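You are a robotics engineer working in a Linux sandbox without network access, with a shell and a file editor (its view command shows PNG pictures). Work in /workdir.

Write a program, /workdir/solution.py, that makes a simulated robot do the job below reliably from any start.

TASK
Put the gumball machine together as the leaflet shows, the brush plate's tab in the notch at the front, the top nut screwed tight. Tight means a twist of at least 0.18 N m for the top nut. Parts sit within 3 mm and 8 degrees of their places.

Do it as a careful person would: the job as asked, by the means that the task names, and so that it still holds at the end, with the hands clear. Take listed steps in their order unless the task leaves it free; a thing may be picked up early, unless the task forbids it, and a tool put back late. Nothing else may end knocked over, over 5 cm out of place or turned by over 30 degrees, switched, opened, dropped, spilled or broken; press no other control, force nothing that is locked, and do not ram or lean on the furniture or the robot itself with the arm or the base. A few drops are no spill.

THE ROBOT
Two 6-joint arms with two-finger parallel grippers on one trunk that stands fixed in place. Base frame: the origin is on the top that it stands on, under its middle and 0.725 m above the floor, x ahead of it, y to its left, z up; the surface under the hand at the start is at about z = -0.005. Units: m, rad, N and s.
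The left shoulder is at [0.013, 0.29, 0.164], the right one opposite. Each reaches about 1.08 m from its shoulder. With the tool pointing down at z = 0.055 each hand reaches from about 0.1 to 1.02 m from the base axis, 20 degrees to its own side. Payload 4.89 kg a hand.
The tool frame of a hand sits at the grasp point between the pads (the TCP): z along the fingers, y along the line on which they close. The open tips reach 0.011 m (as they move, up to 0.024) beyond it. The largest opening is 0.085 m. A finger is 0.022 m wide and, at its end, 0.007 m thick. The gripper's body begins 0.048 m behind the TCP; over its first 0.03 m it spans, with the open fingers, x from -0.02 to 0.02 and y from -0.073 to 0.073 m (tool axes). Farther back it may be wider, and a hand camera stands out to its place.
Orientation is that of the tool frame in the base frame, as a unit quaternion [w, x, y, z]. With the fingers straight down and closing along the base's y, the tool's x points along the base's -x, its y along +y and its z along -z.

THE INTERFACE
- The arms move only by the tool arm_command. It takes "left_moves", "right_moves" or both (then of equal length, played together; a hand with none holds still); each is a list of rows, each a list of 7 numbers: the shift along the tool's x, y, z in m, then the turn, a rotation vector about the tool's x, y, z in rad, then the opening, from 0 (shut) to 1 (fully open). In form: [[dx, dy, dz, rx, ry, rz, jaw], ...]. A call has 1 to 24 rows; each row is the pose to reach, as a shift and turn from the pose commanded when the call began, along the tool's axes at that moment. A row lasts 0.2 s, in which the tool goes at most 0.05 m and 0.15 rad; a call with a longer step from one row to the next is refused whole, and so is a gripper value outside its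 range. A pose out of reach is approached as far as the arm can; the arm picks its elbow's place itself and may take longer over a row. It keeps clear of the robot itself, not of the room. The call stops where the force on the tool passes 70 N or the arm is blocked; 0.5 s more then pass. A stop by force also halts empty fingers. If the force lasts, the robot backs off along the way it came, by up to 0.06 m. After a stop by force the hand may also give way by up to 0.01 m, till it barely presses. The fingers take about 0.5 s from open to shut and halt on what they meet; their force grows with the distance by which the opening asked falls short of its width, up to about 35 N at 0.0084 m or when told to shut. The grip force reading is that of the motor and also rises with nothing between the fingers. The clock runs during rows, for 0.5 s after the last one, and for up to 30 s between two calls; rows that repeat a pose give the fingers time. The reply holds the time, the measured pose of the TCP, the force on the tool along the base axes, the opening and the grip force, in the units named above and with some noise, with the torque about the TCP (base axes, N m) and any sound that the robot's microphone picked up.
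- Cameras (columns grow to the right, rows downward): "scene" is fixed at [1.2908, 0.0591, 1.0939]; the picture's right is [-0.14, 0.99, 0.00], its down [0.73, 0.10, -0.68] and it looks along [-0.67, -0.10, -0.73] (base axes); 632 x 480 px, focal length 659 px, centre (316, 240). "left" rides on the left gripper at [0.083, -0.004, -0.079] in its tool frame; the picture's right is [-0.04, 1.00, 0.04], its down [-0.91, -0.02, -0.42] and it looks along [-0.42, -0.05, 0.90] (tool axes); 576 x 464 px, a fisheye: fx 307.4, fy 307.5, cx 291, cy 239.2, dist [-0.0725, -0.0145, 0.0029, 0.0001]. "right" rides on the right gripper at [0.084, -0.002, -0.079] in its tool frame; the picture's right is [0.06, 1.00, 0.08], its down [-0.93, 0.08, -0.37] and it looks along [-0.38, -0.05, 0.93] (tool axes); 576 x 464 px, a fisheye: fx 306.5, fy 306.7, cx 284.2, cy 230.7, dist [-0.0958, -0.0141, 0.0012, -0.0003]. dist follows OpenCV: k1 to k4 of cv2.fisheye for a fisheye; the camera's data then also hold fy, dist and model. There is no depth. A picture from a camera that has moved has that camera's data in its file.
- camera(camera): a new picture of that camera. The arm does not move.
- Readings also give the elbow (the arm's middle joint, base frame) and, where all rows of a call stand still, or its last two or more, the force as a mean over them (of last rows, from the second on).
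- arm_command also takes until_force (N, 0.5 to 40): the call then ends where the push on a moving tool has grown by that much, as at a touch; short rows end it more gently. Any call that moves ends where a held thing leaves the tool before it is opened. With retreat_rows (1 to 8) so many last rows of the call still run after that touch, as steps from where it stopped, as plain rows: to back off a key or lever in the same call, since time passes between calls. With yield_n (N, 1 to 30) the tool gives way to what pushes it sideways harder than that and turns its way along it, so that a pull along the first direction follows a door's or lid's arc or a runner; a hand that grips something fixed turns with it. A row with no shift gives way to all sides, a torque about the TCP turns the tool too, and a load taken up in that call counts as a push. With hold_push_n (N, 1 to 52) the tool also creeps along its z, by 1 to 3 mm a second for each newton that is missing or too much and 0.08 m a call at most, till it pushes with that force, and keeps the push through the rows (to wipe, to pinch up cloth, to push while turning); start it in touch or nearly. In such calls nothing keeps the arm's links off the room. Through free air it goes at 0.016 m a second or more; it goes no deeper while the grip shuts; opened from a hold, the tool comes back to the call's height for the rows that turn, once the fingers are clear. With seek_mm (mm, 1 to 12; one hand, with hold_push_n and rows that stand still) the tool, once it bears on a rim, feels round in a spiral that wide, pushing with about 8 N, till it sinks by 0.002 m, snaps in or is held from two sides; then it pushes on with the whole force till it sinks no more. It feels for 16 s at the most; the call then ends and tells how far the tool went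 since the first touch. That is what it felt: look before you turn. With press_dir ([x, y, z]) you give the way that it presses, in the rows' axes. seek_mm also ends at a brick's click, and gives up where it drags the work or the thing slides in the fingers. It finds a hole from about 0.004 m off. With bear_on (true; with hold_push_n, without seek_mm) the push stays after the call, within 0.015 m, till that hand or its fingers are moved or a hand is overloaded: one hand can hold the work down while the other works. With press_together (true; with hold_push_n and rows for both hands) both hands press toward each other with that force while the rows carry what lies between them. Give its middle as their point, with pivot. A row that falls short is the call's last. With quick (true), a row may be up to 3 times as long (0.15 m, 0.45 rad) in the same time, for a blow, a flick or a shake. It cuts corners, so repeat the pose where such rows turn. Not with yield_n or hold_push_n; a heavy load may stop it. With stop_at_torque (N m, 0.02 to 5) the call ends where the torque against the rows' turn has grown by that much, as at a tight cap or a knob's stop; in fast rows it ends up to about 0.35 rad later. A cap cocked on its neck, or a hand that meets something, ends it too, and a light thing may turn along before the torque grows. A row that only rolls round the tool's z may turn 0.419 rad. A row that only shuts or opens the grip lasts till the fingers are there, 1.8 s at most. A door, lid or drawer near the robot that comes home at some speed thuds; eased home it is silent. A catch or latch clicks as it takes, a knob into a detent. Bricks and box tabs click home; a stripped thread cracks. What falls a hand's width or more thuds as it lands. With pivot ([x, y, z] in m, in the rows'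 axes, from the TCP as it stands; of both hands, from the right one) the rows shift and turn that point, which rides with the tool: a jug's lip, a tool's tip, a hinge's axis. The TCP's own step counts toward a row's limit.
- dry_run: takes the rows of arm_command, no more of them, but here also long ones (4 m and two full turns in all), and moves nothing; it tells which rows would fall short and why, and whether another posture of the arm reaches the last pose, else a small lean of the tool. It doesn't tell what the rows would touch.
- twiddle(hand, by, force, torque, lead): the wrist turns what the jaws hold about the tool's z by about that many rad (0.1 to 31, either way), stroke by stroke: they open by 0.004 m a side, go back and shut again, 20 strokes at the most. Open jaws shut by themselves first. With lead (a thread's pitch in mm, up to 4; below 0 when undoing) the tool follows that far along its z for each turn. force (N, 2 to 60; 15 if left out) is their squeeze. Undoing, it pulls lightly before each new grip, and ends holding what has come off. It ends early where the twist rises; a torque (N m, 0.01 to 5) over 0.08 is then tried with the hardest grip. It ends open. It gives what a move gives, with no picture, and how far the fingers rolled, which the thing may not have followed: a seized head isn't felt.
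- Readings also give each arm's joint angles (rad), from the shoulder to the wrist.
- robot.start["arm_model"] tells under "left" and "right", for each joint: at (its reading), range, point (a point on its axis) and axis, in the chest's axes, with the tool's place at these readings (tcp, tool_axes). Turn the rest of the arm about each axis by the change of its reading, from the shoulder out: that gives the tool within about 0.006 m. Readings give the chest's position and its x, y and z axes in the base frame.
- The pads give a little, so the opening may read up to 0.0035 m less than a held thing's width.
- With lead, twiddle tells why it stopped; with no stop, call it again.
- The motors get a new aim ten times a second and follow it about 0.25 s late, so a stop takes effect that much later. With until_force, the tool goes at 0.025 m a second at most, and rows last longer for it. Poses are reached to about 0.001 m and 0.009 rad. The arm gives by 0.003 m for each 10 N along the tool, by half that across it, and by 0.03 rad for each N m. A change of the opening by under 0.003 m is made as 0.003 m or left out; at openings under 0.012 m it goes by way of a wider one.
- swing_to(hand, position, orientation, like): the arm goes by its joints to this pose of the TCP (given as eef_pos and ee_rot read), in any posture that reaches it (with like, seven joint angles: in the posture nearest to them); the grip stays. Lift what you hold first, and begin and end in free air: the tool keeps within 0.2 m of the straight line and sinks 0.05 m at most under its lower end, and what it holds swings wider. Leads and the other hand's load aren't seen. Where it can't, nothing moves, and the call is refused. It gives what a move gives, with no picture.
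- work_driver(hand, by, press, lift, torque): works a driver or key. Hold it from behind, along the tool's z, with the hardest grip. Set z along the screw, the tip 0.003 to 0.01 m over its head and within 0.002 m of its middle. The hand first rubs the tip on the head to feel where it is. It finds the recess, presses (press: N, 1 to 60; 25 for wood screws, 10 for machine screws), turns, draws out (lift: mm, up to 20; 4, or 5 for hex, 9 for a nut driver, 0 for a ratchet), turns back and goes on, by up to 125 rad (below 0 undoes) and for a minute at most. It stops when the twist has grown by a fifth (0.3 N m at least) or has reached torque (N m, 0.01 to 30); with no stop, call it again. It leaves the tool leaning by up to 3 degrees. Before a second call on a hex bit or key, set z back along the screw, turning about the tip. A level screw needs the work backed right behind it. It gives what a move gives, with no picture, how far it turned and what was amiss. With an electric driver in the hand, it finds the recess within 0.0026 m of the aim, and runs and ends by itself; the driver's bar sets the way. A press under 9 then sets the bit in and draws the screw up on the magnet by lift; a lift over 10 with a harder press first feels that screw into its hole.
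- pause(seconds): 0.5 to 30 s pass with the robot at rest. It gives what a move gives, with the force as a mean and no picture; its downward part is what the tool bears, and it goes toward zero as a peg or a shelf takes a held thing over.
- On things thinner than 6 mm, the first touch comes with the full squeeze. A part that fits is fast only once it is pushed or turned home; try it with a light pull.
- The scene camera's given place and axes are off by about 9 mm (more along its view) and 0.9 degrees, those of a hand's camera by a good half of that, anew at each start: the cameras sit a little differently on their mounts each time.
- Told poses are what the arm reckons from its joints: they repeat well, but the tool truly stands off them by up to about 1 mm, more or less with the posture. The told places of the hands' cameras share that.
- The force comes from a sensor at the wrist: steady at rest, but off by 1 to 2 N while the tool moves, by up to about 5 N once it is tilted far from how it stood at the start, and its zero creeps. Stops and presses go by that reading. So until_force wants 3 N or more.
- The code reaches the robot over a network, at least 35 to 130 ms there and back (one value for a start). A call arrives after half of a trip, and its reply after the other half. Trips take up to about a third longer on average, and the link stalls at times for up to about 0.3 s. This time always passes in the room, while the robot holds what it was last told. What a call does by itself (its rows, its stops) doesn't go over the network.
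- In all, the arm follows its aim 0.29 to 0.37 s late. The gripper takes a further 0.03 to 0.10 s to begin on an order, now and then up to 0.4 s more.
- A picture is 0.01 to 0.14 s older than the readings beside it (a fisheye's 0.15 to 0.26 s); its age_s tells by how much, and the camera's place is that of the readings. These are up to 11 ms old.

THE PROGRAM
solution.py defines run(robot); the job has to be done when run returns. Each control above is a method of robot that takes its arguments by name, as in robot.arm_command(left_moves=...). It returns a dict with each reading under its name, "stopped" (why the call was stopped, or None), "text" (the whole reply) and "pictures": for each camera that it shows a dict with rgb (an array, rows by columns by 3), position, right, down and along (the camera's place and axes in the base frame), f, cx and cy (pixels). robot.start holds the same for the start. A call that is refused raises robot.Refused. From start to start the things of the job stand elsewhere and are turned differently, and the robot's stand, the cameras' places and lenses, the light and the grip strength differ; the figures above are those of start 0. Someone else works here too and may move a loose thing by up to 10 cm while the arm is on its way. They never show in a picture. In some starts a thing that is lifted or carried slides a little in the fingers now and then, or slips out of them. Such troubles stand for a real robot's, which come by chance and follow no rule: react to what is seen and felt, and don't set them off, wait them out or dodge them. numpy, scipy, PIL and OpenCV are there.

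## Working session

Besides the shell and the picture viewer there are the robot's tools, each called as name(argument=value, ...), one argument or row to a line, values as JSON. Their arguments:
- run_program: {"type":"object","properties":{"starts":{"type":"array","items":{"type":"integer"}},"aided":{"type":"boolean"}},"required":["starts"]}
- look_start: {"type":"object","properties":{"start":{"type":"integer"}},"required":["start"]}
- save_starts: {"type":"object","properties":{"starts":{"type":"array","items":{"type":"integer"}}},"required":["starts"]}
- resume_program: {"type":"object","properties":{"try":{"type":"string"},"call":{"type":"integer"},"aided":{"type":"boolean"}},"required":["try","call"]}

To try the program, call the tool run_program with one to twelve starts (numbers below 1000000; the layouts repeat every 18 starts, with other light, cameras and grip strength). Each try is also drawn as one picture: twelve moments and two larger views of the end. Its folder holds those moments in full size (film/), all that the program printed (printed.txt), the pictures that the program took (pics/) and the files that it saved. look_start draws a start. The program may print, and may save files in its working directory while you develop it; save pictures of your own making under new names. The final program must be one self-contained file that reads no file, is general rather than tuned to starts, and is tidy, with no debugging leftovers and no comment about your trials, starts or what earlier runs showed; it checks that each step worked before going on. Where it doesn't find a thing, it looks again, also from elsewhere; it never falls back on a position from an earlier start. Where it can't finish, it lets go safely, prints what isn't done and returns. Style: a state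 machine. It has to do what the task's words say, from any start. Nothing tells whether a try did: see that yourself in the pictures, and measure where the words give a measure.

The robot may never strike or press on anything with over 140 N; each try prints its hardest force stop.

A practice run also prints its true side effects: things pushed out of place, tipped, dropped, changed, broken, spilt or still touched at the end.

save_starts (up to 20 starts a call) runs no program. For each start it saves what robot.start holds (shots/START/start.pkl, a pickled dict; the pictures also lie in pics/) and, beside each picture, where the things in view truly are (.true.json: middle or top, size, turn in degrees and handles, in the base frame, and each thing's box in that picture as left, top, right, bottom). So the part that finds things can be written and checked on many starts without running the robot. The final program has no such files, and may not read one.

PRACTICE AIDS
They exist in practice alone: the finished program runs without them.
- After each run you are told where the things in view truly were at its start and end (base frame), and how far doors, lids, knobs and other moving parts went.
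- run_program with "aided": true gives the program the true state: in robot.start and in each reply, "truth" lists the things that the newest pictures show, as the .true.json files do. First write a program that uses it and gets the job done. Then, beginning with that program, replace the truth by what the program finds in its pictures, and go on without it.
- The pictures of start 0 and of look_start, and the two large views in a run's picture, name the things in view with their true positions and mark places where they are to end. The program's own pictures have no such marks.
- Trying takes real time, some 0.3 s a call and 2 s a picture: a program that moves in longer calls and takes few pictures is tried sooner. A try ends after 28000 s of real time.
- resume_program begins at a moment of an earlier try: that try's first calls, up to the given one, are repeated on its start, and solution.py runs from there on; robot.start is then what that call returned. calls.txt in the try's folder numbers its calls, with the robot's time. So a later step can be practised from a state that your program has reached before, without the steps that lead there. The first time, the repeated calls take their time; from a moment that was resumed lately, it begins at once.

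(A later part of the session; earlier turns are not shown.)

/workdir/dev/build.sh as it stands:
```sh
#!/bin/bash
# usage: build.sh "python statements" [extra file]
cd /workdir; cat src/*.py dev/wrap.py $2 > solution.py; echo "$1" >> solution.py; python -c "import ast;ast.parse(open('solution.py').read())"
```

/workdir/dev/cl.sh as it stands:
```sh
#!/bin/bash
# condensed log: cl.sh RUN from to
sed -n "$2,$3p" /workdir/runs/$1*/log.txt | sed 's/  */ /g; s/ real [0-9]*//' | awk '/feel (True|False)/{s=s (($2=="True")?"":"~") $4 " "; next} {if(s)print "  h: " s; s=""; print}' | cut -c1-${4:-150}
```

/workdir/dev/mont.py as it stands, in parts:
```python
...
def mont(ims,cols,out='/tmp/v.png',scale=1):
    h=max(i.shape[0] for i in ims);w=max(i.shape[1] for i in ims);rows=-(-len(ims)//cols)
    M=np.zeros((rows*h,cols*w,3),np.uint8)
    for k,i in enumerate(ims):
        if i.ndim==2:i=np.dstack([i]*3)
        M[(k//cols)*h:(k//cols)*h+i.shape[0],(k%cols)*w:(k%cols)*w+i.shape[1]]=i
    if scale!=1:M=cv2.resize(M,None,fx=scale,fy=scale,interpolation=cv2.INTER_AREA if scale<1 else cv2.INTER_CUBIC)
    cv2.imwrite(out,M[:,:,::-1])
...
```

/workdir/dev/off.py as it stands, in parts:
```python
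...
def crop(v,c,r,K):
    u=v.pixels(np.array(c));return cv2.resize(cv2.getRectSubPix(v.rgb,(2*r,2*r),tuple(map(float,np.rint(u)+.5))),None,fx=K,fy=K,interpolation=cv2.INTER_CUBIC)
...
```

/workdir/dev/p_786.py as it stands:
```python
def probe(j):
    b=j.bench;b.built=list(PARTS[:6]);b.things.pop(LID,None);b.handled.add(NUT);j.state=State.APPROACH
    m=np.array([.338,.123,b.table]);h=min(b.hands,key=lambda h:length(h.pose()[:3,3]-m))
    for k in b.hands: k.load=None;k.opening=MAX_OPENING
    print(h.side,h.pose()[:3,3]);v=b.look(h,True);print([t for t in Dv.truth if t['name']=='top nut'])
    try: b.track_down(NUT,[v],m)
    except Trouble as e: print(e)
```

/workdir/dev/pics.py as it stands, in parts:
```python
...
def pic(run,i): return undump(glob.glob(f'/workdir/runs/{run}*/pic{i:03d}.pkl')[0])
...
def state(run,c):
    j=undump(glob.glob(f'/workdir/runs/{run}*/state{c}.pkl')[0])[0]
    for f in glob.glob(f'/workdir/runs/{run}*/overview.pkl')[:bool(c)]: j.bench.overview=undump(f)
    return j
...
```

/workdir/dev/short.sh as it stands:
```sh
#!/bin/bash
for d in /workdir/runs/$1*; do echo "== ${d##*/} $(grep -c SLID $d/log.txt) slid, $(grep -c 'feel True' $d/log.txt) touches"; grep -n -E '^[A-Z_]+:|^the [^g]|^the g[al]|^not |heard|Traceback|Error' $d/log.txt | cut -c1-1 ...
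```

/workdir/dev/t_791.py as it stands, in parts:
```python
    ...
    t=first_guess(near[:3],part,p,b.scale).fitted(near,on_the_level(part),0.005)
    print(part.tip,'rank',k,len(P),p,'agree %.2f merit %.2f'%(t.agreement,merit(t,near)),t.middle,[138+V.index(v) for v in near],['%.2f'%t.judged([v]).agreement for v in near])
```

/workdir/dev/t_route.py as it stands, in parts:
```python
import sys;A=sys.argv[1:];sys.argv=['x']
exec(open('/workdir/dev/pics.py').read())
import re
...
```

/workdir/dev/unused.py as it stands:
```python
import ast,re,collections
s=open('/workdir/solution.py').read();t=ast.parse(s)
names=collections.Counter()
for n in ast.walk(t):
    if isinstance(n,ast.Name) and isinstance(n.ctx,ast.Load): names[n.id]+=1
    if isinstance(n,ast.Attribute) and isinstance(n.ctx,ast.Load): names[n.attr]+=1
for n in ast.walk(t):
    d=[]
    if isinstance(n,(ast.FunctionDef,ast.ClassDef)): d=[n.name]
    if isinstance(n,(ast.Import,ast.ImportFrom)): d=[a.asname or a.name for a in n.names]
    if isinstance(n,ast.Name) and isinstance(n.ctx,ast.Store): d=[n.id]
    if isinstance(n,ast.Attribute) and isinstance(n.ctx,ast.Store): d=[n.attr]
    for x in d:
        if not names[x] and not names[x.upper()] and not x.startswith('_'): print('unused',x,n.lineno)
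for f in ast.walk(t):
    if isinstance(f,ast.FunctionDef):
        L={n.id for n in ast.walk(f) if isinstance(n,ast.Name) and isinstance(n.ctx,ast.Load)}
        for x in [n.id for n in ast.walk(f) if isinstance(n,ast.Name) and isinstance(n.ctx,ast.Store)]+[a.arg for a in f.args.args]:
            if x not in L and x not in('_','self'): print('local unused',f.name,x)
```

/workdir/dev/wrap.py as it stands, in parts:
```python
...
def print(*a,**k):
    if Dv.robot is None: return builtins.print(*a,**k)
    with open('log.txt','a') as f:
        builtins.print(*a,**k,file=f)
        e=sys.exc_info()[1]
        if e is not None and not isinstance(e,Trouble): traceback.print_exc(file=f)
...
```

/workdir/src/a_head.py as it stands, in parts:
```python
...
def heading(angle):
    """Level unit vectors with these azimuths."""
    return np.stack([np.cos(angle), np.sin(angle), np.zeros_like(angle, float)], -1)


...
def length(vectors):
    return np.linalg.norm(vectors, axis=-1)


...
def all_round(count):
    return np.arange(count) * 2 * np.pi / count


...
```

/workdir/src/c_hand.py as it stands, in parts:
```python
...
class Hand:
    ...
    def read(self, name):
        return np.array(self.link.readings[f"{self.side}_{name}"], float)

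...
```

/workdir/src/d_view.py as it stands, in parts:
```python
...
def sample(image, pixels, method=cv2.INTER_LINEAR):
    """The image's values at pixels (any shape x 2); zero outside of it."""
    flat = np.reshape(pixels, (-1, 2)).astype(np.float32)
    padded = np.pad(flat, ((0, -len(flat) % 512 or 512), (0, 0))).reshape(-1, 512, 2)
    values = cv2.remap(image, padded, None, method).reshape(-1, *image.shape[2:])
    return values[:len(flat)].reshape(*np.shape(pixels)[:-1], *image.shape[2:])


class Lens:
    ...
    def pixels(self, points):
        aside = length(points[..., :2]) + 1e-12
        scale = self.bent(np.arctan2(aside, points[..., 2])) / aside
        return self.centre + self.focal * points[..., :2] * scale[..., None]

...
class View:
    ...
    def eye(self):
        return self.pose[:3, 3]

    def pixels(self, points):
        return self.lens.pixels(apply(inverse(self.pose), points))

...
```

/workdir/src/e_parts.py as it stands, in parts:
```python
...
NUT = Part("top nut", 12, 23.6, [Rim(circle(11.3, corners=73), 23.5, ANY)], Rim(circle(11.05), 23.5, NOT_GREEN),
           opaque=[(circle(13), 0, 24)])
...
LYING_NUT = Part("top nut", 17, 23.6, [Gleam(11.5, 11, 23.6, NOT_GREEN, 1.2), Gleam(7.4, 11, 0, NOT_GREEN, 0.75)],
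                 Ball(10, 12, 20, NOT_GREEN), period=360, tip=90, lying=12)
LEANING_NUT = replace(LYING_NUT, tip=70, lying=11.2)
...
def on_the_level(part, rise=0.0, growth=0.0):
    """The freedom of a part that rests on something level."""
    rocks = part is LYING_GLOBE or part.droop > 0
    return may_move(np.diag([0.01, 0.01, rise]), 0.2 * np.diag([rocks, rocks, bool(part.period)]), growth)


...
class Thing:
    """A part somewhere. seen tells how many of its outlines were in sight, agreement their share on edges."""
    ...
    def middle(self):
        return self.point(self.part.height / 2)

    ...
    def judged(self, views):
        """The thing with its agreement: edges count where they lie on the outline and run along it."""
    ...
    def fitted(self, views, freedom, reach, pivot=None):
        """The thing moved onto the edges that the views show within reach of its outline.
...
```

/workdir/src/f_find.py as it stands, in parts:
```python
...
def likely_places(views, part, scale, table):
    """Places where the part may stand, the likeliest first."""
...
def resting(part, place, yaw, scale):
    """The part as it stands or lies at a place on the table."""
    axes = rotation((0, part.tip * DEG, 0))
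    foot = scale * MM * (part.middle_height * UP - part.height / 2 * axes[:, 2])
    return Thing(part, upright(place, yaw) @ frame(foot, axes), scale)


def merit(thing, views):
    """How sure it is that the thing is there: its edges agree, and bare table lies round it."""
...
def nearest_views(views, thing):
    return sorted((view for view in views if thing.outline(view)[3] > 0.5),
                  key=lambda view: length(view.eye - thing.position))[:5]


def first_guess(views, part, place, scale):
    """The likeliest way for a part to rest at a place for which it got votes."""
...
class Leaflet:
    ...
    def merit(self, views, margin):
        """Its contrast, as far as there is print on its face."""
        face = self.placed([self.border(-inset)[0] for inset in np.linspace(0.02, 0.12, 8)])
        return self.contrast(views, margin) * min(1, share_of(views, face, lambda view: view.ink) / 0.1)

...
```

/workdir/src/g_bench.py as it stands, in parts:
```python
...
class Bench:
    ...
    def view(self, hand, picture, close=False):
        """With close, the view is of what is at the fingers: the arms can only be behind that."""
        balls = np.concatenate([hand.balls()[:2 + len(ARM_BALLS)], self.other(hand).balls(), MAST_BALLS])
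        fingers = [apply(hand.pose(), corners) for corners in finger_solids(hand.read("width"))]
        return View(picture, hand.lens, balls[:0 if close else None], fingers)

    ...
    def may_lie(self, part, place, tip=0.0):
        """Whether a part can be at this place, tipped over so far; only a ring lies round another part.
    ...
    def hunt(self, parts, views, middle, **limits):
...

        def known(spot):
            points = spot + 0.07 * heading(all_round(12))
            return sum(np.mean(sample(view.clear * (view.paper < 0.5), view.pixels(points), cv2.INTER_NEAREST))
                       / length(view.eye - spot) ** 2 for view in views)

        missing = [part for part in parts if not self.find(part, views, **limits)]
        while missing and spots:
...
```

```bash
cd /workdir && rm -f /tmp/v.png; cat > dev/t_786.py <<'E'
import sys;sys.argv=['x']
exec(open('/workdir/dev/pics.py').read())
Thing.fitted=_fit
j=state('106_start786',300);b=j.bench;b.handled.add(NUT)
V=[pic('108_start786',i)['view'] for i in range(91,105)];c=np.array([.425,.115,.011]);ims=[]
for i,v in enumerate(V):
    u=v.pixels(c[None]);cl=sample(v.clear,u,cv2.INTER_NEAREST)[0]
    print(91+i,v.eye.round(2),'d %.2f'%length(v.eye-c),u.round(),cl)
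    ims.append(crop(v,c,32,4))
mont(ims,5,scale=1)
for n in (2,4,7,11):
  for part in (LYING_NUT,LEANING_NUT):
    P=[p for p in likely_places(V[:n],part,b.scale,b.table) if b.may_lie(NUT,p,part.tip)]
    k=np.argmin([length((p-c)[:2]) for p in P]);p=P[k];near=nearest_views(V[:n],resting(part,p,0,b.scale))
    t=first_guess(near[:3],part,p,b.scale).fitted(near,on_the_level(part),0.005)
    print(n,part.tip,'rank',k,len(P),p[:2],'agree %.2f merit %.2f'%(t.agreement,merit(t,near)),t.middle[:2],[91+V.index(v) for v in near],['%.2f'%t.judged([v]).agreement for v in near])
E
python dev/t_786.py
```

```text
91 [0.29 0.06 0.14] d 0.19 [[204. 337.]] 0
92 [0.16 0.02 0.36] d 0.44 [[252. 419.]] 0
93 [0.42 0.33 0.36] d 0.41 [[189. 334.]] 0
94 [0.59 0.14 0.32] d 0.36 [[258. -30.]] 0
95 [0.08 0.04 0.33] d 0.48 [[335. 541.]] 0
96 [0.16 0.48 0.36] d 0.57 [[304. 490.]] 0
97 [0.6  0.26 0.33] d 0.39 [[280. 493.]] 0
98 [ 0.36 -0.15  0.33] d 0.42 [[235. 503.]] 0
99 [-0.01  0.25  0.36] d 0.58 [[440.  -5.]] 0
100 [0.46 0.4  0.33] d 0.43 [[261. 515.]] 0
101 [ 0.56 -0.03  0.33] d 0.38 [[384. 479.]] 0
102 [0.52 0.11 0.36] d 0.36 [[384. 281.]] 1
103 [0.41 0.11 0.23] d 0.22 [[301. 222.]] 1
104 [0.51 0.1  0.21] d 0.21 [[304. 220.]] 1
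2 90 rank 183 236 [0.42  0.138] agree 0.09 merit 0.00 [0.4193 0.1376] [91] ['0.09']
2 70 rank 183 236 [0.42  0.138] agree 0.13 merit 0.00 [0.4188 0.1342] [91] ['0.13']
4 90 rank 353 450 [0.42  0.138] agree 0.09 merit 0.00 [0.4193 0.1376] [91] ['0.09']
4 70 rank 353 450 [0.42  0.138] agree 0.13 merit 0.00 [0.4188 0.1342] [91] ['0.13']
7 90 rank 479 517 [0.42  0.138] agree 0.09 merit 0.00 [0.4193 0.1376] [91] ['0.09']
7 70 rank 479 517 [0.42  0.138] agree 0.13 merit 0.00 [0.4188 0.1342] [91] ['0.13']
11 90 rank 406 529 [0.393 0.126] agree 0.11 merit 0.00 [0.4015 0.1323] [91] ['0.11']
11 70 rank 406 529 [0.393 0.126] agree 0.17 merit 0.00 [0.399  0.1293] [91, 92, 99] ['0.17', '0.00', '0.00']
```

View /tmp/v.png

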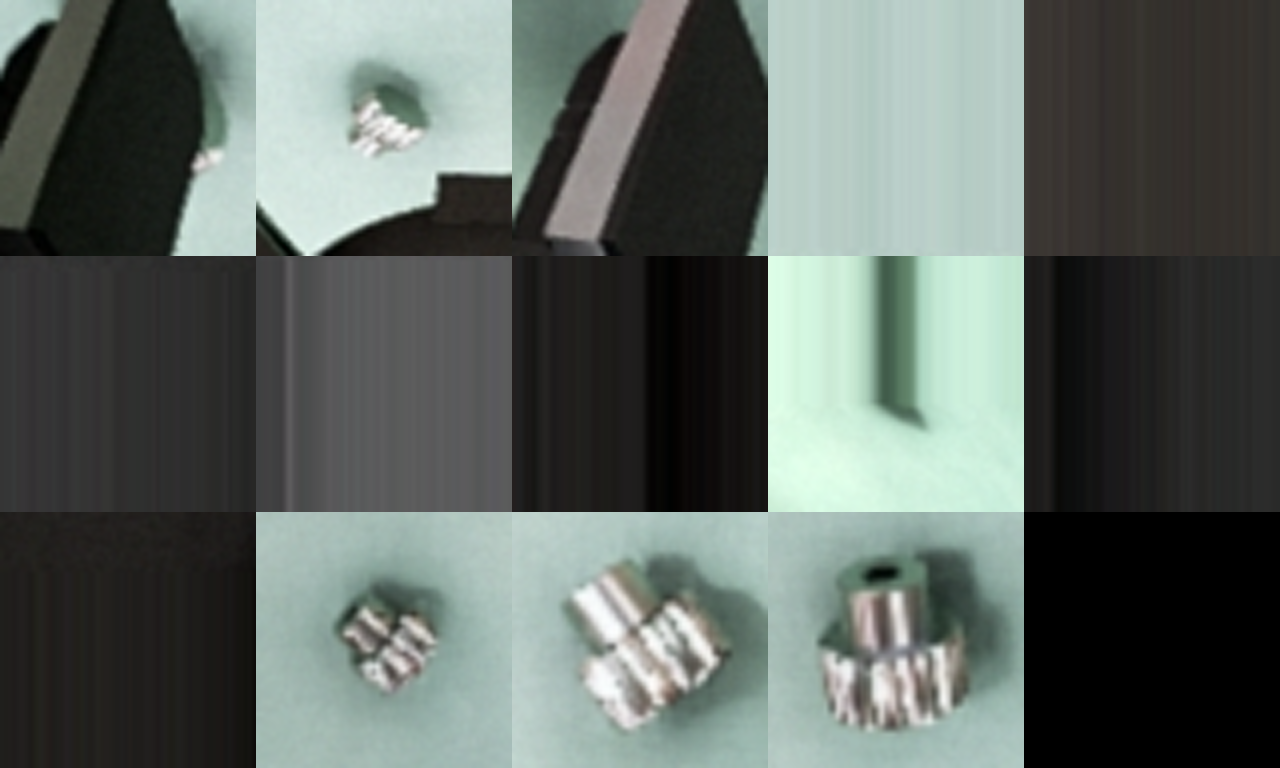

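```bash
cd /workdir && python - <<'E'
p='src/g_bench.py'
s=open(p).read()
a="""        def known(spot):
            points = spot + 0.07 * heading(all_round(12))
            return sum(np.mean(sample(view.clear * (view.paper < 0.5), view.pixels(points), cv2.INTER_NEAREST))
                       / length(view.eye - spot) ** 2 for view in views)
"""
b="""        def known(spot):
            \"\"\"How well the views show the table round a spot, on the side where they show it worst.\"\"\"
            points = spot + 0.07 * heading(all_round(12))
            return np.quantile(sum(sample(view.clear * (view.paper < 0.5), view.pixels(points), cv2.INTER_NEAREST)
                                   / length(view.eye - spot) ** 2 for view in views), 0.09)
"""
assert s.count(a)==1
open(p,'w').write(s.replace(a,b))
E
dev/build.sh "Dv.resume=('106_start786',300)" dev/p_786.py
```

```text
(no output)
```

resume_program(
  try="102_start786",
  call=357,
  aided=true,
)

```text
start 786: the program ran to its end; ended at 725 s after 8 calls; force stops 0; side effects: none; picture: runs/109_start786/film.png
truly, at the start (base frame, m): candy wheel middle [0.253, 0.481, 0.013], turned 106.0 degrees; brush plate middle [0.22, 0.115, 0.008], turned -93.0 degrees; rod sleeve middle [0.36, 0.407, 0.04], turned 86.0 degrees; gasket middle [0.245, 0.655, 0.003], turned -143.0 degrees; globe middle [0.198, -0.024, 0.057], turned 178.0 degrees; gumball machine lid middle [0.42, 0.256, 0.015], turned 175.0 degrees; top nut middle [0.319, 0.195, 0.011], turned -151.0 degrees; thumb nut middle [0.41, -0.24, 0.012], turned 148.0 degrees; leaflet middle [0.562, 0.599, 0.141], turned -85.0 degrees; thumb nut middle [0.43, -0.293, 0.012], turned -171.0 degrees; gumball machine base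 middle [0.274, 0.303, 0.114], turned -79.0 degrees
truly, at the end (base frame, m): candy wheel middle [0.28, 0.304, 0.085], turned 40.0 degrees; brush plate middle [0.265, 0.301, 0.091], turned -79.0 degrees; rod sleeve middle [0.281, 0.303, 0.14], turned 52.0 degrees; gasket middle [0.28, 0.304, 0.075], turned 142.0 degrees; globe middle [0.279, 0.303, 0.137], turned -120.0 degrees; gumball machine lid middle [0.28, 0.303, 0.204], turned 179.0 degrees; top nut middle [0.425, 0.115, 0.012], turned -79.0 degrees; gumball machine base middle [0.274, 0.303, 0.114], turned -79.0 degrees; thumb nut middle [0.41, -0.24, 0.012], turned 148.0 degrees; thumb nut middle [0.43, -0.293, 0.012], turned -171.0 degrees
```

```bash
cd /workdir && cp bak/solution_102.py solution.py; dev/cl.sh 109 1 40 200
```

```text
right [0.3368 0.1235 0.0569]
[{'name': 'top nut', 'centre': [0.425, 0.115, 0.012], 'size': [0.025, 0.025, 0.024], 'yaw': -79.0, 'tilt': 94, 'foot_top_z': [-0.005, 0.029]}]
 find top nut pic 91 False
 find top nut pic 92 ('0.90', 90, array([0.425 , 0.1147, 0.0102]), array([-0.9987, 0.0516, 0. ]), 'true-est [0. 0. 2.] tall +10 yaw 14')
 find top nut pic 94 ('0.72', 90, array([0.4247, 0.1153, 0.0102]), array([-1. , 0.0039, 0. ]), 'true-est [ 0. -0. 2.] tall +10 yaw 11')
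```

```bash
cd /workdir && cat src/*.py > solution.py; diff solution.py bak/solution_102.py; python dev/unused.py; awk 'length>120' solution.py; grep -n -E "truth|Dv\.|pickle|open\(" solution.py; python -c "import solution"; wc -l solution.py
```

```text
1607d1606
<             """How well the views show the table round a spot, on the side where they show it worst."""
1609,1610c1608,1609
<             return np.quantile(sum(sample(view.clear * (view.paper < 0.5), view.pixels(points), cv2.INTER_NEAREST)
<                                    / length(view.eye - spot) ** 2 for view in views), 0.09)
---
>             return sum(np.mean(sample(view.clear * (view.paper < 0.5), view.pixels(points), cv2.INTER_NEAREST))
>                        / length(view.eye - spot) ** 2 for view in views)
local unused edges eye
2576 solution.py
```

run_program(
  starts=[803,804,805,806,807,808,809,810,811,812,813,814],
)

```text
start 803: the program ran to its end; ended at 1016 s after 416 calls; force stops 0; side effects: none; picture: runs/110_start803/film.png
truly, at the start (base frame, m): candy wheel middle [0.785, -0.389, 0.013], turned 82.0 degrees; brush plate middle [0.716, -0.132, 0.007], turned 140.0 degrees; rod sleeve middle [0.678, -0.449, 0.041], turned -48.0 degrees; gasket middle [0.583, -0.579, 0.002], turned -88.0 degrees; globe middle [0.623, 0.093, 0.06], turned 6.0 degrees; gumball machine lid middle [0.539, -0.447, 0.015], turned 3.0 degrees; top nut middle [0.619, -0.14, 0.011], turned 78.0 degrees; gumball machine base middle [0.598, -0.25, 0.121], turned 89.0 degrees; thumb nut middle [0.502, 0.285, 0.012], turned 11.0 degrees; scrap tray middle [0.679, 0.296, 0.011], turned 81.0 degrees; thumb nut middle [0.493, 0.355, 0.012], turned 18.0 degrees; leaflet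 middle [0.288, -0.438, 0.133], turned 94.0 degrees
truly, at the end (base frame, m): candy wheel middle [0.591, -0.25, 0.089], turned -30.0 degrees; brush plate middle [0.608, -0.249, 0.096], turned 90.0 degrees; rod sleeve middle [0.592, -0.25, 0.149], turned -70.0 degrees; gasket middle [0.592, -0.25, 0.079], turned -56.0 degrees; globe middle [0.591, -0.25, 0.145], turned -15.0 degrees; gumball machine lid middle [0.592, -0.25, 0.217], turned 30.0 degrees; top nut middle [0.591, -0.25, 0.247], turned -108.0 degrees; leaflet middle [0.288, -0.438, 0.133], turned 94.0 degrees; gumball machine base middle [0.598, -0.25, 0.121], turned 89.0 degrees
the gumball machine is put together

start 804: the program ran to its end; ended at 985 s after 409 calls; force stops 0; side effects: none; picture: runs/110_start804/film.png
truly, at the start (base frame, m): candy wheel middle [0.253, 0.481, 0.013], turned 106.0 degrees; brush plate middle [0.22, 0.115, 0.008], turned -93.0 degrees; rod sleeve middle [0.36, 0.407, 0.04], turned 86.0 degrees; gasket middle [0.245, 0.655, 0.003], turned -143.0 degrees; globe middle [0.198, -0.024, 0.057], turned 178.0 degrees; gumball machine lid middle [0.42, 0.256, 0.015], turned 175.0 degrees; top nut middle [0.319, 0.195, 0.011], turned -151.0 degrees; leaflet middle [0.562, 0.599, 0.141], turned -85.0 degrees; gumball machine base middle [0.274, 0.303, 0.114], turned -79.0 degrees; thumb nut middle [0.41, -0.24, 0.012], turned 148.0 degrees
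truly, at the end (base frame, m): candy wheel middle [0.279, 0.303, 0.085], turned 52.0 degrees; brush plate middle [0.264, 0.301, 0.091], turned -78.0 degrees; rod sleeve middle [0.28, 0.303, 0.14], turned 65.0 degrees; gasket middle [0.28, 0.305, 0.075], turned 143.0 degrees; globe middle [0.28, 0.303, 0.137], turned -115.0 degrees; gumball machine lid middle [0.279, 0.304, 0.204], turned -171.0 degrees; top nut middle [0.28, 0.304, 0.231], turned 124.0 degrees
LOWER: the brush plate does not go down to its seat
the gumball machine is put together

start 805: the program ran to its end; ended at 1190 s after 562 calls; force stops 0; side effects: none; picture: runs/110_start805/film.png
truly, at the start (base frame, m): candy wheel middle [0.84, -0.054, 0.011], turned -133.0 degrees; brush plate middle [0.806, 0.057, 0.006], turned -89.0 degrees; rod sleeve middle [0.821, -0.338, 0.037], turned 127.0 degrees; gasket middle [0.727, -0.433, 0.001], turned 24.0 degrees; globe middle [0.634, 0.244, 0.055], turned 49.0 degrees; gumball machine lid middle [0.613, -0.285, 0.013], turned -1.0 degrees; top nut middle [0.642, 0.066, 0.009], turned 135.0 degrees; gumball machine base middle [0.653, -0.078, 0.111], turned 82.0 degrees; scrap tray middle [0.653, 0.456, 0.009], turned 71.0 degrees; leaflet middle [0.403, -0.401, 0.132], turned 92.0 degrees; thumb nut middle [0.438, 0.446, 0.011], turned 8.0 degrees; thumb nut middle [0.449, 0.501, 0.011], turned -36.0 degrees; thumb nut middle [0.435, 0.571, 0.011], turned -33.0 degrees
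truly, at the end (base frame, m): candy wheel middle [0.648, -0.078, 0.082], turned -159.0 degrees; brush plate middle [0.662, -0.08, 0.088], turned 81.0 degrees; rod sleeve middle [0.647, -0.077, 0.136], turned 140.0 degrees; gasket middle [0.648, -0.078, 0.072], turned 53.0 degrees; globe middle [0.647, -0.077, 0.133], turned 27.0 degrees; gumball machine lid middle [0.647, -0.077, 0.2], turned 151.0 degrees; top nut middle [0.648, -0.078, 0.227], turned 178.0 degrees
LOWER: the rod sleeve does not go down to its seat
GRASP: the lid slipped out of the fingers
CARRY: the lid slipped out of the fingers
GRASP: the lid slipped out of the fingers
the top nut is not where it was
the gumball machine is put together

start 806: the program ran to its end; ended at 880 s after 369 calls; force stops 0; side effects: none; picture: runs/110_start806/film.png
truly, at the start (base frame, m): candy wheel middle [0.132, -0.277, 0.008], turned 150.0 degrees; brush plate middle [0.231, -0.104, 0.002], turned 4.0 degrees; rod sleeve middle [0.258, -0.392, 0.037], turned 134.0 degrees; gasket middle [0.413, -0.405, -0.003], turned 110.0 degrees; globe middle [0.175, 0.106, 0.056], turned 54.0 degrees; gumball machine lid middle [0.565, -0.251, 0.01], turned -44.0 degrees; top nut middle [0.149, -0.125, 0.006], turned 37.0 degrees; leaflet middle [0.272, -0.649, 0.132], turned 132.0 degrees; gumball machine base middle [0.321, -0.209, 0.118], turned 130.0 degrees
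truly, at the end (base frame, m): candy wheel middle [0.317, -0.213, 0.085], turned 9.0 degrees; brush plate middle [0.33, -0.202, 0.092], turned 129.0 degrees; rod sleeve middle [0.317, -0.213, 0.145], turned 180.0 degrees; gasket middle [0.316, -0.212, 0.074], turned 141.0 degrees; globe middle [0.316, -0.213, 0.142], turned 16.0 degrees; gumball machine lid middle [0.317, -0.213, 0.215], turned -37.0 degrees; top nut middle [0.316, -0.213, 0.245], turned 177.0 degrees; gumball machine base middle [0.322, -0.209, 0.118], turned 130.0 degrees; thumb nut middle [-0.135, 0.098, 0.006], turned 79.0 degrees; thumb nut middle [-0.182, 0.152, 0.006], turned 60.0 degrees
the globe is not where it was
the gumball machine is put together

start 807: the program ran to its end; ended at 933 s after 382 calls; force stops 0; side effects: none; picture: runs/110_start807/film.png
truly, at the start (base frame, m): candy wheel middle [0.435, 0.321, 0.011], turned -13.0 degrees; brush plate middle [0.187, 0.288, 0.005], turned -14.0 degrees; rod sleeve middle [0.295, 0.557, 0.04], turned 67.0 degrees; gasket middle [0.397, 0.773, 0.0], turned -30.0 degrees; globe middle [0.282, 0.103, 0.059], turned -64.0 degrees; gumball machine lid middle [0.451, 0.548, 0.013], turned 163.0 degrees; top nut middle [0.424, 0.236, 0.009], turned 136.0 degrees; thumb nut middle [0.417, -0.15, 0.009], turned -151.0 degrees; thumb nut middle [0.398, -0.195, 0.009], turned -155.0 degrees; scrap tray middle [0.279, -0.144, 0.008], turned -100.0 degrees; thumb nut middle [0.398, -0.267, 0.009], turned 141.0 degrees
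truly, at the end (base frame, m): candy wheel middle [0.313, 0.413, 0.089], turned 6.0 degrees; brush plate middle [0.297, 0.421, 0.096], turned -115.0 degrees; rod sleeve middle [0.312, 0.413, 0.149], turned 37.0 degrees; gasket middle [0.313, 0.414, 0.078], turned -53.0 degrees; globe middle [0.313, 0.412, 0.146], turned -6.0 degrees; gumball machine lid middle [0.313, 0.413, 0.219], turned 155.0 degrees; top nut middle [0.313, 0.413, 0.249], turned 68.0 degrees; gumball machine base middle [0.307, 0.416, 0.121], turned -115.0 degrees; scrap tray middle [0.279, -0.144, 0.008], turned -100.0 degrees
the gumball machine is put together

start 808: the program ran to its end; ended at 884 s after 379 calls; force stops 0; side effects: none; picture: runs/110_start808/film.png
truly, at the start (base frame, m): candy wheel middle [0.376, -0.098, 0.009], turned -7.0 degrees; brush plate middle [0.398, 0.164, 0.004], turned 96.0 degrees; rod sleeve middle [0.367, -0.206, 0.035], turned 161.0 degrees; gasket middle [0.037, -0.227, 0.0], turned -45.0 degrees; globe middle [0.446, 0.365, 0.052], turned 10.0 degrees; gumball machine lid middle [0.136, -0.067, 0.011], turned -130.0 degrees; top nut middle [0.294, 0.284, 0.008], turned -19.0 degrees; scrap tray middle [0.608, 0.502, 0.009], turned 51.0 degrees; thumb nut middle [0.492, 0.564, 0.009], turned -38.0 degrees; thumb nut middle [0.533, 0.607, 0.009], turned -83.0 degrees; gumball machine base middle [0.275, 0.063, 0.108], turned 24.0 degrees; thumb nut middle [0.571, 0.662, 0.009], turned -35.0 degrees
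truly, at the end (base frame, m): candy wheel middle [0.273, 0.067, 0.079], turned 18.0 degrees; brush plate middle [0.278, 0.054, 0.085], turned 23.0 degrees; rod sleeve middle [0.273, 0.068, 0.132], turned -160.0 degrees; gasket middle [0.273, 0.068, 0.069], turned -82.0 degrees; globe middle [0.273, 0.067, 0.129], turned 0.0 degrees; gumball machine lid middle [0.272, 0.068, 0.194], turned -126.0 degrees; top nut middle [0.273, 0.068, 0.221], turned -48.0 degrees; gumball machine base middle [0.275, 0.063, 0.108], turned 24.0 degrees
the gumball machine is put together

start 809: the program ran to its end; ended at 905 s after 374 calls; force stops 0; side effects: none; picture: runs/110_start809/film.png
truly, at the start (base frame, m): candy wheel middle [0.595, -0.124, 0.01], turned 39.0 degrees; brush plate middle [0.726, -0.482, 0.005], turned 22.0 degrees; rod sleeve middle [0.789, -0.344, 0.037], turned -48.0 degrees; gasket middle [0.581, -0.643, 0.0], turned 141.0 degrees; globe middle [0.738, 0.021, 0.055], turned 100.0 degrees; gumball machine lid middle [0.563, -0.411, 0.012], turned -4.0 degrees; top nut middle [0.47, -0.192, 0.008], turned 87.0 degrees; gumball machine base middle [0.616, -0.273, 0.112], turned 140.0 degrees; leaflet middle [0.3, -0.435, 0.121], turned 93.0 degrees; thumb nut middle [0.509, 0.271, 0.01], turned -10.0 degrees; scrap tray middle [0.698, 0.272, 0.008], turned 81.0 degrees; thumb nut middle [0.507, 0.326, 0.01], turned -59.0 degrees; thumb nut middle [0.526, 0.388, 0.01], turned 21.0 degrees
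truly, at the end (base frame, m): candy wheel middle [0.612, -0.278, 0.082], turned 19.0 degrees; brush plate middle [0.622, -0.265, 0.088], turned 141.0 degrees; rod sleeve middle [0.611, -0.278, 0.138], turned 6.0 degrees; gasket middle [0.613, -0.279, 0.072], turned 177.0 degrees; globe middle [0.611, -0.278, 0.134], turned 77.0 degrees; gumball machine lid middle [0.612, -0.278, 0.202], turned 11.0 degrees; top nut middle [0.612, -0.278, 0.229], turned 99.0 degrees; leaflet middle [0.3, -0.435, 0.121], turned 93.0 degrees; gumball machine base middle [0.616, -0.273, 0.112], turned 140.0 degrees
the gumball machine is put together

start 810: the program ran to its end; ended at 1558 s after 620 calls; force stops 0; side effects: none; picture: runs/110_start810/film.png
truly, at the start (base frame, m): candy wheel middle [0.52, -0.192, 0.009], turned 179.0 degrees; brush plate middle [0.373, 0.004, 0.003], turned 74.0 degrees; rod sleeve middle [0.24, -0.238, 0.036], turned -81.0 degrees; gasket middle [0.639, -0.306, -0.001], turned -49.0 degrees; globe middle [0.166, 0.175, 0.053], turned -151.0 degrees; gumball machine lid middle [0.489, -0.347, 0.011], turned -23.0 degrees; top nut middle [0.21, -0.124, 0.007], turned 105.0 degrees; leaflet middle [0.356, -0.508, 0.123], turned 146.0 degrees; gumball machine base middle [0.324, -0.137, 0.111], turned -175.0 degrees
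truly, at the end (base frame, m): candy wheel middle [0.325, -0.144, 0.081], turned -176.0 degrees; brush plate middle [0.323, -0.129, 0.087], turned -177.0 degrees; rod sleeve middle [0.325, -0.144, 0.136], turned -72.0 degrees; gasket middle [0.326, -0.144, 0.071], turned -19.0 degrees; globe middle [0.325, -0.144, 0.133], turned 175.0 degrees; gumball machine lid middle [0.326, -0.144, 0.201], turned 8.0 degrees; top nut middle [0.325, -0.143, 0.228], turned 113.0 degrees
CARRY: the brush plate slipped out of the fingers
SET_DOWN: the top nut slipped out of the fingers
the top nut is not where it was
GRASP: the fingers did not close on the top nut
AIM: the machine is not where it was
the gumball machine is put together

start 811: the program ran to its end; ended at 1075 s after 463 calls; force stops 0; side effects: none; picture: runs/110_start811/film.png
truly, at the start (base frame, m): candy wheel middle [0.226, -0.279, 0.009], turned 146.0 degrees; brush plate middle [0.273, -0.051, 0.004], turned 157.0 degrees; rod sleeve middle [0.496, -0.221, 0.037], turned 144.0 degrees; gasket middle [0.762, -0.349, -0.001], turned 98.0 degrees; globe middle [0.175, 0.133, 0.056], turned 65.0 degrees; gumball machine lid middle [0.462, -0.427, 0.011], turned 150.0 degrees; top nut middle [0.147, -0.052, 0.007], turned 162.0 degrees; leaflet middle [0.338, -0.6, 0.118], turned 130.0 degrees; gumball machine base middle [0.345, -0.166, 0.116], turned 121.0 degrees
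truly, at the end (base frame, m): candy wheel middle [0.34, -0.169, 0.085], turned 94.0 degrees; brush plate middle [0.354, -0.161, 0.091], turned 122.0 degrees; rod sleeve middle [0.34, -0.169, 0.143], turned 158.0 degrees; gasket middle [0.34, -0.17, 0.074], turned 113.0 degrees; globe middle [0.341, -0.169, 0.139], turned 21.0 degrees; gumball machine lid middle [0.34, -0.169, 0.21], turned -165.0 degrees; top nut middle [0.34, -0.169, 0.239], turned -106.0 degrees; gumball machine base middle [0.345, -0.166, 0.116], turned 121.0 degrees
LOWER: the brush plate does not go down to its seat
AIM: the brush plate does not show in the fingers
the gumball machine is put together

start 812: the program ran to its end; ended at 1279 s after 577 calls; force stops 1, the hardest at 70 N; side effects: none; picture: runs/110_start812/film.png
truly, at the start (base frame, m): candy wheel middle [0.556, -0.26, 0.014], turned 133.0 degrees; brush plate middle [0.311, -0.02, 0.008], turned -138.0 degrees; rod sleeve middle [0.516, -0.037, 0.043], turned -104.0 degrees; gasket middle [0.782, -0.4, 0.003], turned 8.0 degrees; globe middle [0.165, 0.069, 0.062], turned -151.0 degrees; gumball machine lid middle [0.503, -0.401, 0.016], turned 33.0 degrees; top nut middle [0.267, -0.283, 0.012], turned -42.0 degrees; leaflet middle [0.361, -0.572, 0.131], turned 146.0 degrees; gumball machine base middle [0.381, -0.187, 0.124], turned 163.0 degrees
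truly, at the end (base frame, m): candy wheel middle [0.379, -0.194, 0.092], turned 163.0 degrees; brush plate middle [0.384, -0.177, 0.098], turned 162.0 degrees; rod sleeve middle [0.38, -0.194, 0.152], turned -119.0 degrees; gasket middle [0.38, -0.194, 0.081], turned 23.0 degrees; globe middle [0.38, -0.194, 0.148], turned 174.0 degrees; gumball machine lid middle [0.38, -0.194, 0.221], turned 63.0 degrees; top nut middle [0.38, -0.193, 0.251], turned -25.0 degrees; leaflet middle [-0.391, 0.045, 0.131], turned 139.0 degrees; thumb nut middle [-0.123, 0.045, 0.013], turned 24.0 degrees
GRASP: the fingers did not close on the gasket
GRASP: the fingers did not close on the gasket
GRASP: the fingers did not close on the gasket
GRASP: the fingers did not close on the gasket
GRASP: stopped in row 1 (right hand): the force on the tool passed its limit at 70 N (the readings are from after the stop); the commanded pose is now the measured one
GRASP: the fingers did not close on the gasket
the globe is not where it was
the gumball machine is put together

start 813: the program ran to its end; ended at 943 s after 385 calls; force stops 0; side effects: none; picture: runs/110_start813/film.png
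truly, at the start (base frame, m): candy wheel middle [0.448, -0.024, 0.009], turned 105.0 degrees; brush plate middle [0.268, -0.093, 0.004], turned 116.0 degrees; rod sleeve middle [0.361, -0.319, 0.036], turned 82.0 degrees; gasket middle [0.667, -0.366, -0.001], turned -10.0 degrees; globe middle [0.151, 0.087, 0.054], turned 31.0 degrees; gumball machine lid middle [0.563, -0.269, 0.011], turned 130.0 degrees; top nut middle [0.141, -0.203, 0.007], turned -49.0 degrees; leaflet middle [0.329, -0.608, 0.121], turned 141.0 degrees; gumball machine base middle [0.366, -0.188, 0.112], turned 162.0 degrees
truly, at the end (base frame, m): candy wheel middle [0.365, -0.195, 0.082], turned 43.0 degrees; brush plate middle [0.371, -0.181, 0.088], turned 162.0 degrees; rod sleeve middle [0.365, -0.195, 0.138], turned 112.0 degrees; gasket middle [0.365, -0.194, 0.072], turned 13.0 degrees; globe middle [0.365, -0.196, 0.135], turned -24.0 degrees; gumball machine lid middle [0.365, -0.195, 0.203], turned 143.0 degrees; top nut middle [0.365, -0.194, 0.232], turned -114.0 degrees
APPROACH: no free way for the left arm
the gumball machine is put together

start 814: the program ran to its end; ended at 1028 s after 452 calls; force stops 0; side effects: none; picture: runs/110_start814/film.png
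truly, at the start (base frame, m): candy wheel middle [0.716, -0.394, 0.008], turned -66.0 degrees; brush plate middle [0.785, -0.167, 0.003], turned -48.0 degrees; rod sleeve middle [0.495, -0.259, 0.036], turned -133.0 degrees; gasket middle [0.699, -0.649, -0.002], turned 154.0 degrees; globe middle [0.542, 0.045, 0.054], turned -3.0 degrees; gumball machine lid middle [0.555, -0.48, 0.01], turned -31.0 degrees; top nut middle [0.689, -0.059, 0.006], turned 88.0 degrees; gumball machine base middle [0.63, -0.251, 0.113], turned 41.0 degrees; thumb nut middle [0.503, 0.286, 0.007], turned -40.0 degrees; scrap tray middle [0.707, 0.275, 0.007], turned 116.0 degrees; thumb nut middle [0.529, 0.345, 0.007], turned -26.0 degrees
truly, at the end (base frame, m): candy wheel middle [0.626, -0.247, 0.083], turned 41.0 degrees; brush plate middle [0.637, -0.259, 0.089], turned 42.0 degrees; rod sleeve middle [0.627, -0.246, 0.14], turned -121.0 degrees; gasket middle [0.627, -0.247, 0.072], turned 155.0 degrees; globe middle [0.626, -0.246, 0.136], turned -33.0 degrees; gumball machine lid middle [0.626, -0.247, 0.206], turned 32.0 degrees; top nut middle [0.626, -0.247, 0.235], turned -25.0 degrees; leaflet middle [0.271, -0.487, 0.124], turned 79.0 degrees; thumb nut middle [0.503, 0.286, 0.007], turned -40.0 degrees
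CARRY: the gasket slipped out of the fingers
the top nut is not where it was
the gumball machine is put together
```

```bash
cd /workdir; cp solution.py bak/solution_110.py; cp -r src bak/src_110; ls runs/110_start812 runs/110_start812/film; ls runs/110_start812/pics | grep png | sed -n 45,125p | tr '\n' ' '; sed -n '150,330p' runs/110_start812/calls.txt | awk '{printf "%s:%d%s ", $1,$2,substr($4,1,1)}'
```

```text
runs/110_start812:
calls.txt
film
film.png
pics
printed.txt
solution.py

runs/110_start812/film:
00_0s.png
01_46s.png
02_98s.png
03_151s.png
04_213s.png
05_299s.png
06_378s.png
07_527s.png
08_728s.png
09_956s.png
10_1060s.png
11_1279s.png
140_right.png 142_right.png 144_right.png 150_right.png 153_right.png 157_right.png 159_right.png 161_right.png 173_right.png 176_right.png 178_right.png 180_right.png 182_right.png 184_right.png 187_right.png 189_right.png 201_right.png 203_right.png 205_right.png 207_right.png 211_right.png 214_right.png 216_right.png 218_right.png 221_right.png 223_right.png 235_right.png 237_right.png 239_right.png 241_right.png 243_right.png 247_right.png 249_right.png 251_right.png 253_right.png 255_right.png 267_right.png 269_right.png 271_right.png 274_right.png 276_right.png 279_right.png 281_right.png 283_right.png 285_right.png 288_right.png 299_right.png 301_right.png 304_right.png 306_right.png 309_right.png 312_right.png 314_right.png 316_right.png 318_right.png 321_right.png 332_right.png 334_right.png 337_right.png 339_right.png 341_right.png 344_right.png 346_right.png 348_right.png 351_right.png 353_right.png 365_right.png 368_left.png 372_right.png 374_right.png 377_right.png 380_right.png 382_right.png 384_right.png 386_right.png 388_right.png 394_right.png 397_right.png 400_right.png 402_right.png 405_right.png 150:301c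 151:306a 152:306c 153:308a 154:308c 155:310a 156:310c 157:314a 158:314c 159:316a 160:316c 161:318a 162:319a 163:322a 164:323a 165:324a 166:326a 167:327a 168:329a 169:330a 170:334a 171:335c 172:340a 173:340c 174:348a 175:348c 176:351a 177:351c 178:354a 179:358a 180:358c 181:364a 182:368a 183:368c 184:370a 185:370c 186:373a 187:373c 188:377a 189:377c 190:379a 191:379c 192:381a 193:382a 194:385a 195:386a 196:387a 197:388a 198:389a 199:391a 200:393a 201:397a 202:397c 203:403a 204:403c 205:411a 206:411c 207:413a 208:414c 209:418a 210:418c 211:422a 212:426a 213:426c 214:428a 215:428c 216:430a 217:431c 218:435a 219:435c 220:437a 221:437c 222:439a 223:440a 224:443a 225:444a 226:445a 227:447a 228:448a 229:450a 230:451a 231:455a 232:456c 233:461a 234:461c 235:467a 236:467c 237:469a 238:470c 239:474a 240:474c 241:480a 242:485a 243:485c 244:487a 245:487c 246:489a 247:489c 248:494a 249:494c 250:496a 251:496c 252:498a 253:499a 254:502a 255:503a 256:504a 257:505a 258:506a 259:509a 260:510a 261:514a 262:514c 263:520a 264:520c 265:527a 266:527c 267:530a 268:530c 269:533a 270:537a 271:537c 272:542a 273:545a 274:545c 275:547a 276:547c 277:550a 278:550c 279:555a 280:555c 281:557a 282:557c 283:558a 284:559a 285:562a 286:563a 287:564a 288:565a 289:566a 290:569a 291:570a 292:574a 293:574c 294:580a 295:580c 296:588a 297:588c 298:591a 299:591c 300:595a 301:595c 302:599a 303:603a 304:603c 305:605a 306:605c 307:607a 308:607c 309:612a 310:616a 311:616c 312:618a 313:618c 314:619a 315:620a 316:623a 317:625a 318:625a 319:627a 320:628a 321:630a 322:632a 323:636a 324:636c 325:639a 326:644a 327:644c 328:650a 329:654a 330:654c 
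```

View /workdir/runs/110_start812/film.png

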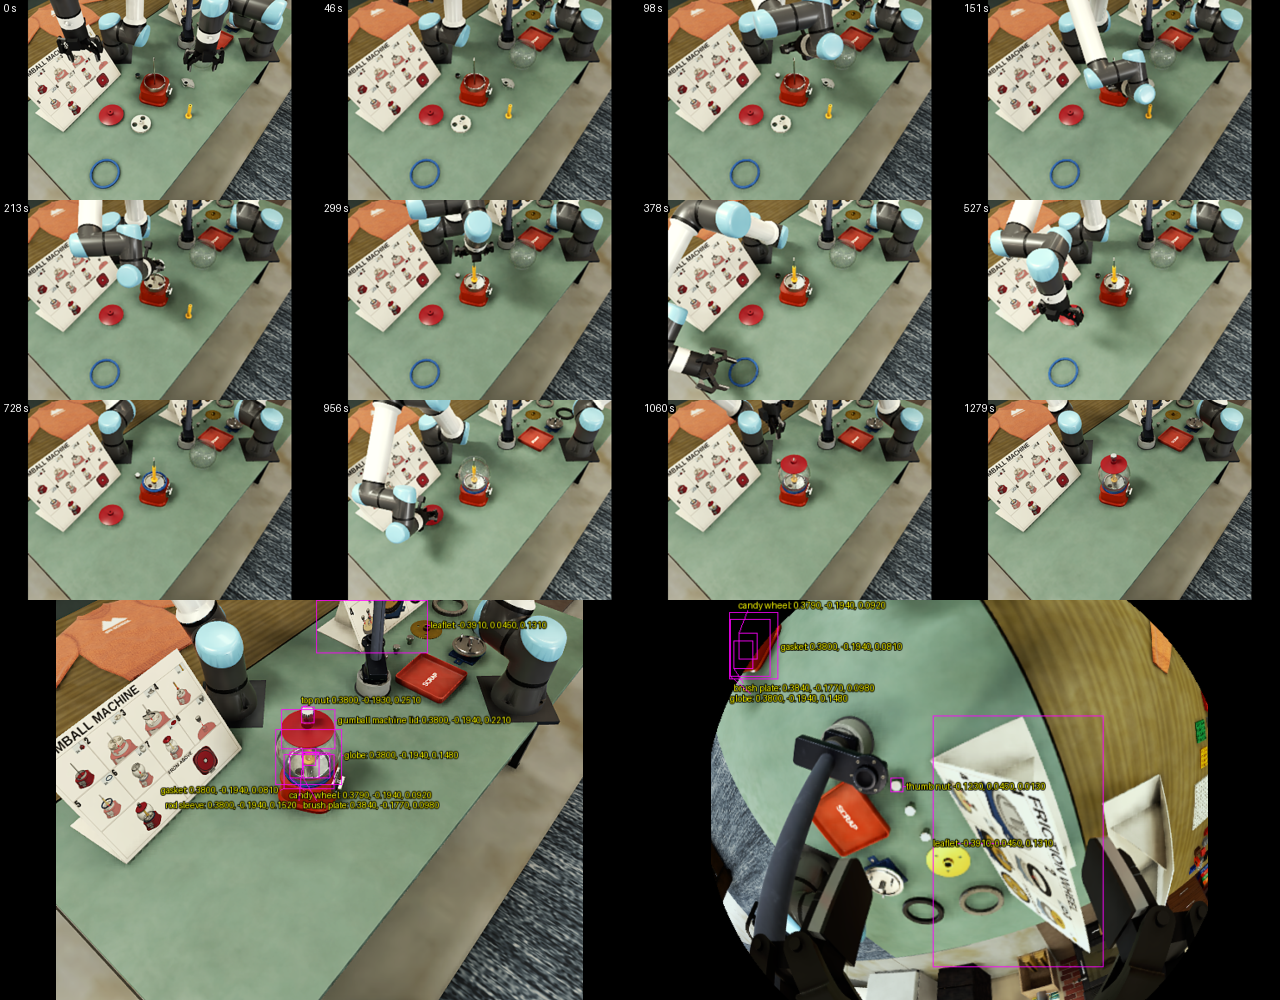

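```bash
cd /workdir; cmp solution.py bak/solution_110.py && dev/build.sh "Dv.stop=(3,'CARRY')"
```

```text
(no output)
```

run_program(
  starts=[812],
  aided=true,
)

```text
start 812: the program ran to its end; ended at 523 s after 277 calls; force stops 0; side effects: gum gasket is still touched; picture: runs/111_start812/film.png
truly, at the start (base frame, m): candy wheel middle [0.556, -0.26, 0.014], turned 133.0 degrees; brush plate middle [0.311, -0.02, 0.008], turned -138.0 degrees; rod sleeve middle [0.516, -0.037, 0.043], turned -104.0 degrees; gasket middle [0.782, -0.4, 0.003], turned 8.0 degrees; globe middle [0.165, 0.069, 0.062], turned -151.0 degrees; gumball machine lid middle [0.503, -0.401, 0.016], turned 33.0 degrees; top nut middle [0.267, -0.283, 0.012], turned -42.0 degrees; leaflet middle [0.361, -0.572, 0.131], turned 146.0 degrees; gumball machine base middle [0.381, -0.187, 0.124], turned 163.0 degrees
truly, at the end (base frame, m): candy wheel middle [0.38, -0.193, 0.092], turned 163.0 degrees; brush plate middle [0.384, -0.178, 0.098], turned 162.0 degrees; rod sleeve middle [0.38, -0.194, 0.152], turned -119.0 degrees; gasket middle [0.782, -0.4, 0.043], turned 9.0 degrees; globe middle [0.165, 0.069, 0.062], turned -151.0 degrees; gumball machine lid middle [0.503, -0.401, 0.016], turned 33.0 degrees; top nut middle [0.267, -0.283, 0.012], turned -42.0 degrees; gumball machine base middle [0.381, -0.187, 0.124], turned 163.0 degrees
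```

```bash
cd /workdir && cp bak/solution_110.py solution.py; dev/short.sh 111; grep -E "3 (GRASP|CHOOSE)|fit gasket|grip right \(|feel True h -?[0-9]\." runs/111*/log.txt | cut -c1-130 | head -40
```

```text
== 111_start812 0 slid, 13 touches
100:GRASP: the fingers did not close on the gasket
116:GRASP: the fingers did not close on the gasket
132:GRASP: the fingers did not close on the gasket
    grip right (56, 6) 0 yaws 358 388 room 58 
    grip right (56, 5) 0 yaws 403 343 room 36 
    grip right (31, -3) 0 yaws 22 367 room 59 
[call 168 t 319 real 416] 3 CHOOSE
    grip right (56, 2) -1 yaws 315 330 room 55 
    fit gasket pic 55 agree 0.92 seen 0.74 shift [ 3.5 -0.5  0. ] yaw 0.0 true-est [-1.  2. -4.] tall -0
    fit gasket pic 56 agree 0.59 seen 0.77 shift [ 0.5 -0.9  0. ] yaw 0.0 true-est [-2.  3. -4.] tall -0
[call 178 t 335 real 435] 3 GRASP
[call 198 t 376 real 478] 3 CHOOSE
    grip right (56, 2) 1 yaws 262 285 room 43 
    fit gasket pic 65 agree 0.86 seen 0.83 shift [ 1.4 -2.8  0. ] yaw 0.0 true-est [-1.  2. -4.] tall -0
    fit gasket pic 66 agree 0.61 seen 0.76 shift [ 0.2 -1.   0. ] yaw 0.0 true-est [-1.  3. -4.] tall -0
[call 209 t 397 real 501] 3 GRASP
[call 228 t 436 real 542] 3 CHOOSE
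    grip right (56, 2) 1 yaws 75 413 room 32 
    fit gasket pic 75 agree 0.87 seen 0.82 shift [1.  2.1 0. ] yaw 0.0 true-est [-0. -2. -4.] tall -0
    fit gasket pic 76 agree 0.59 seen 0.77 shift [-0.1  0.6  0. ] yaw 0.0 true-est [ 0. -2. -4.] tall -0
[call 239 t 456 real 563] 3 GRASP
[call 258 t 492 real 599] 3 CHOOSE
    grip right (42, 0) 1 yaws 30 112 room 41 
    fit gasket pic 85 agree 0.87 seen 0.83 shift [1.6 0.5 0. ] yaw 0.0 true-est [-1. -0. -4.] tall -0
    fit gasket pic 86 agree 0.52 seen 0.83 shift [0.5 0.7 0. ] yaw 0.0 true-est [-1. -1. -4.] tall -0
[call 269 t 514 real 620] 3 GRASP
    fit gasket pic 87 agree 0.99 seen 0.63 shift [-1.3  1.3  0. ] yaw 0.0 true-est [-0. -2. -4.] tall +0
```

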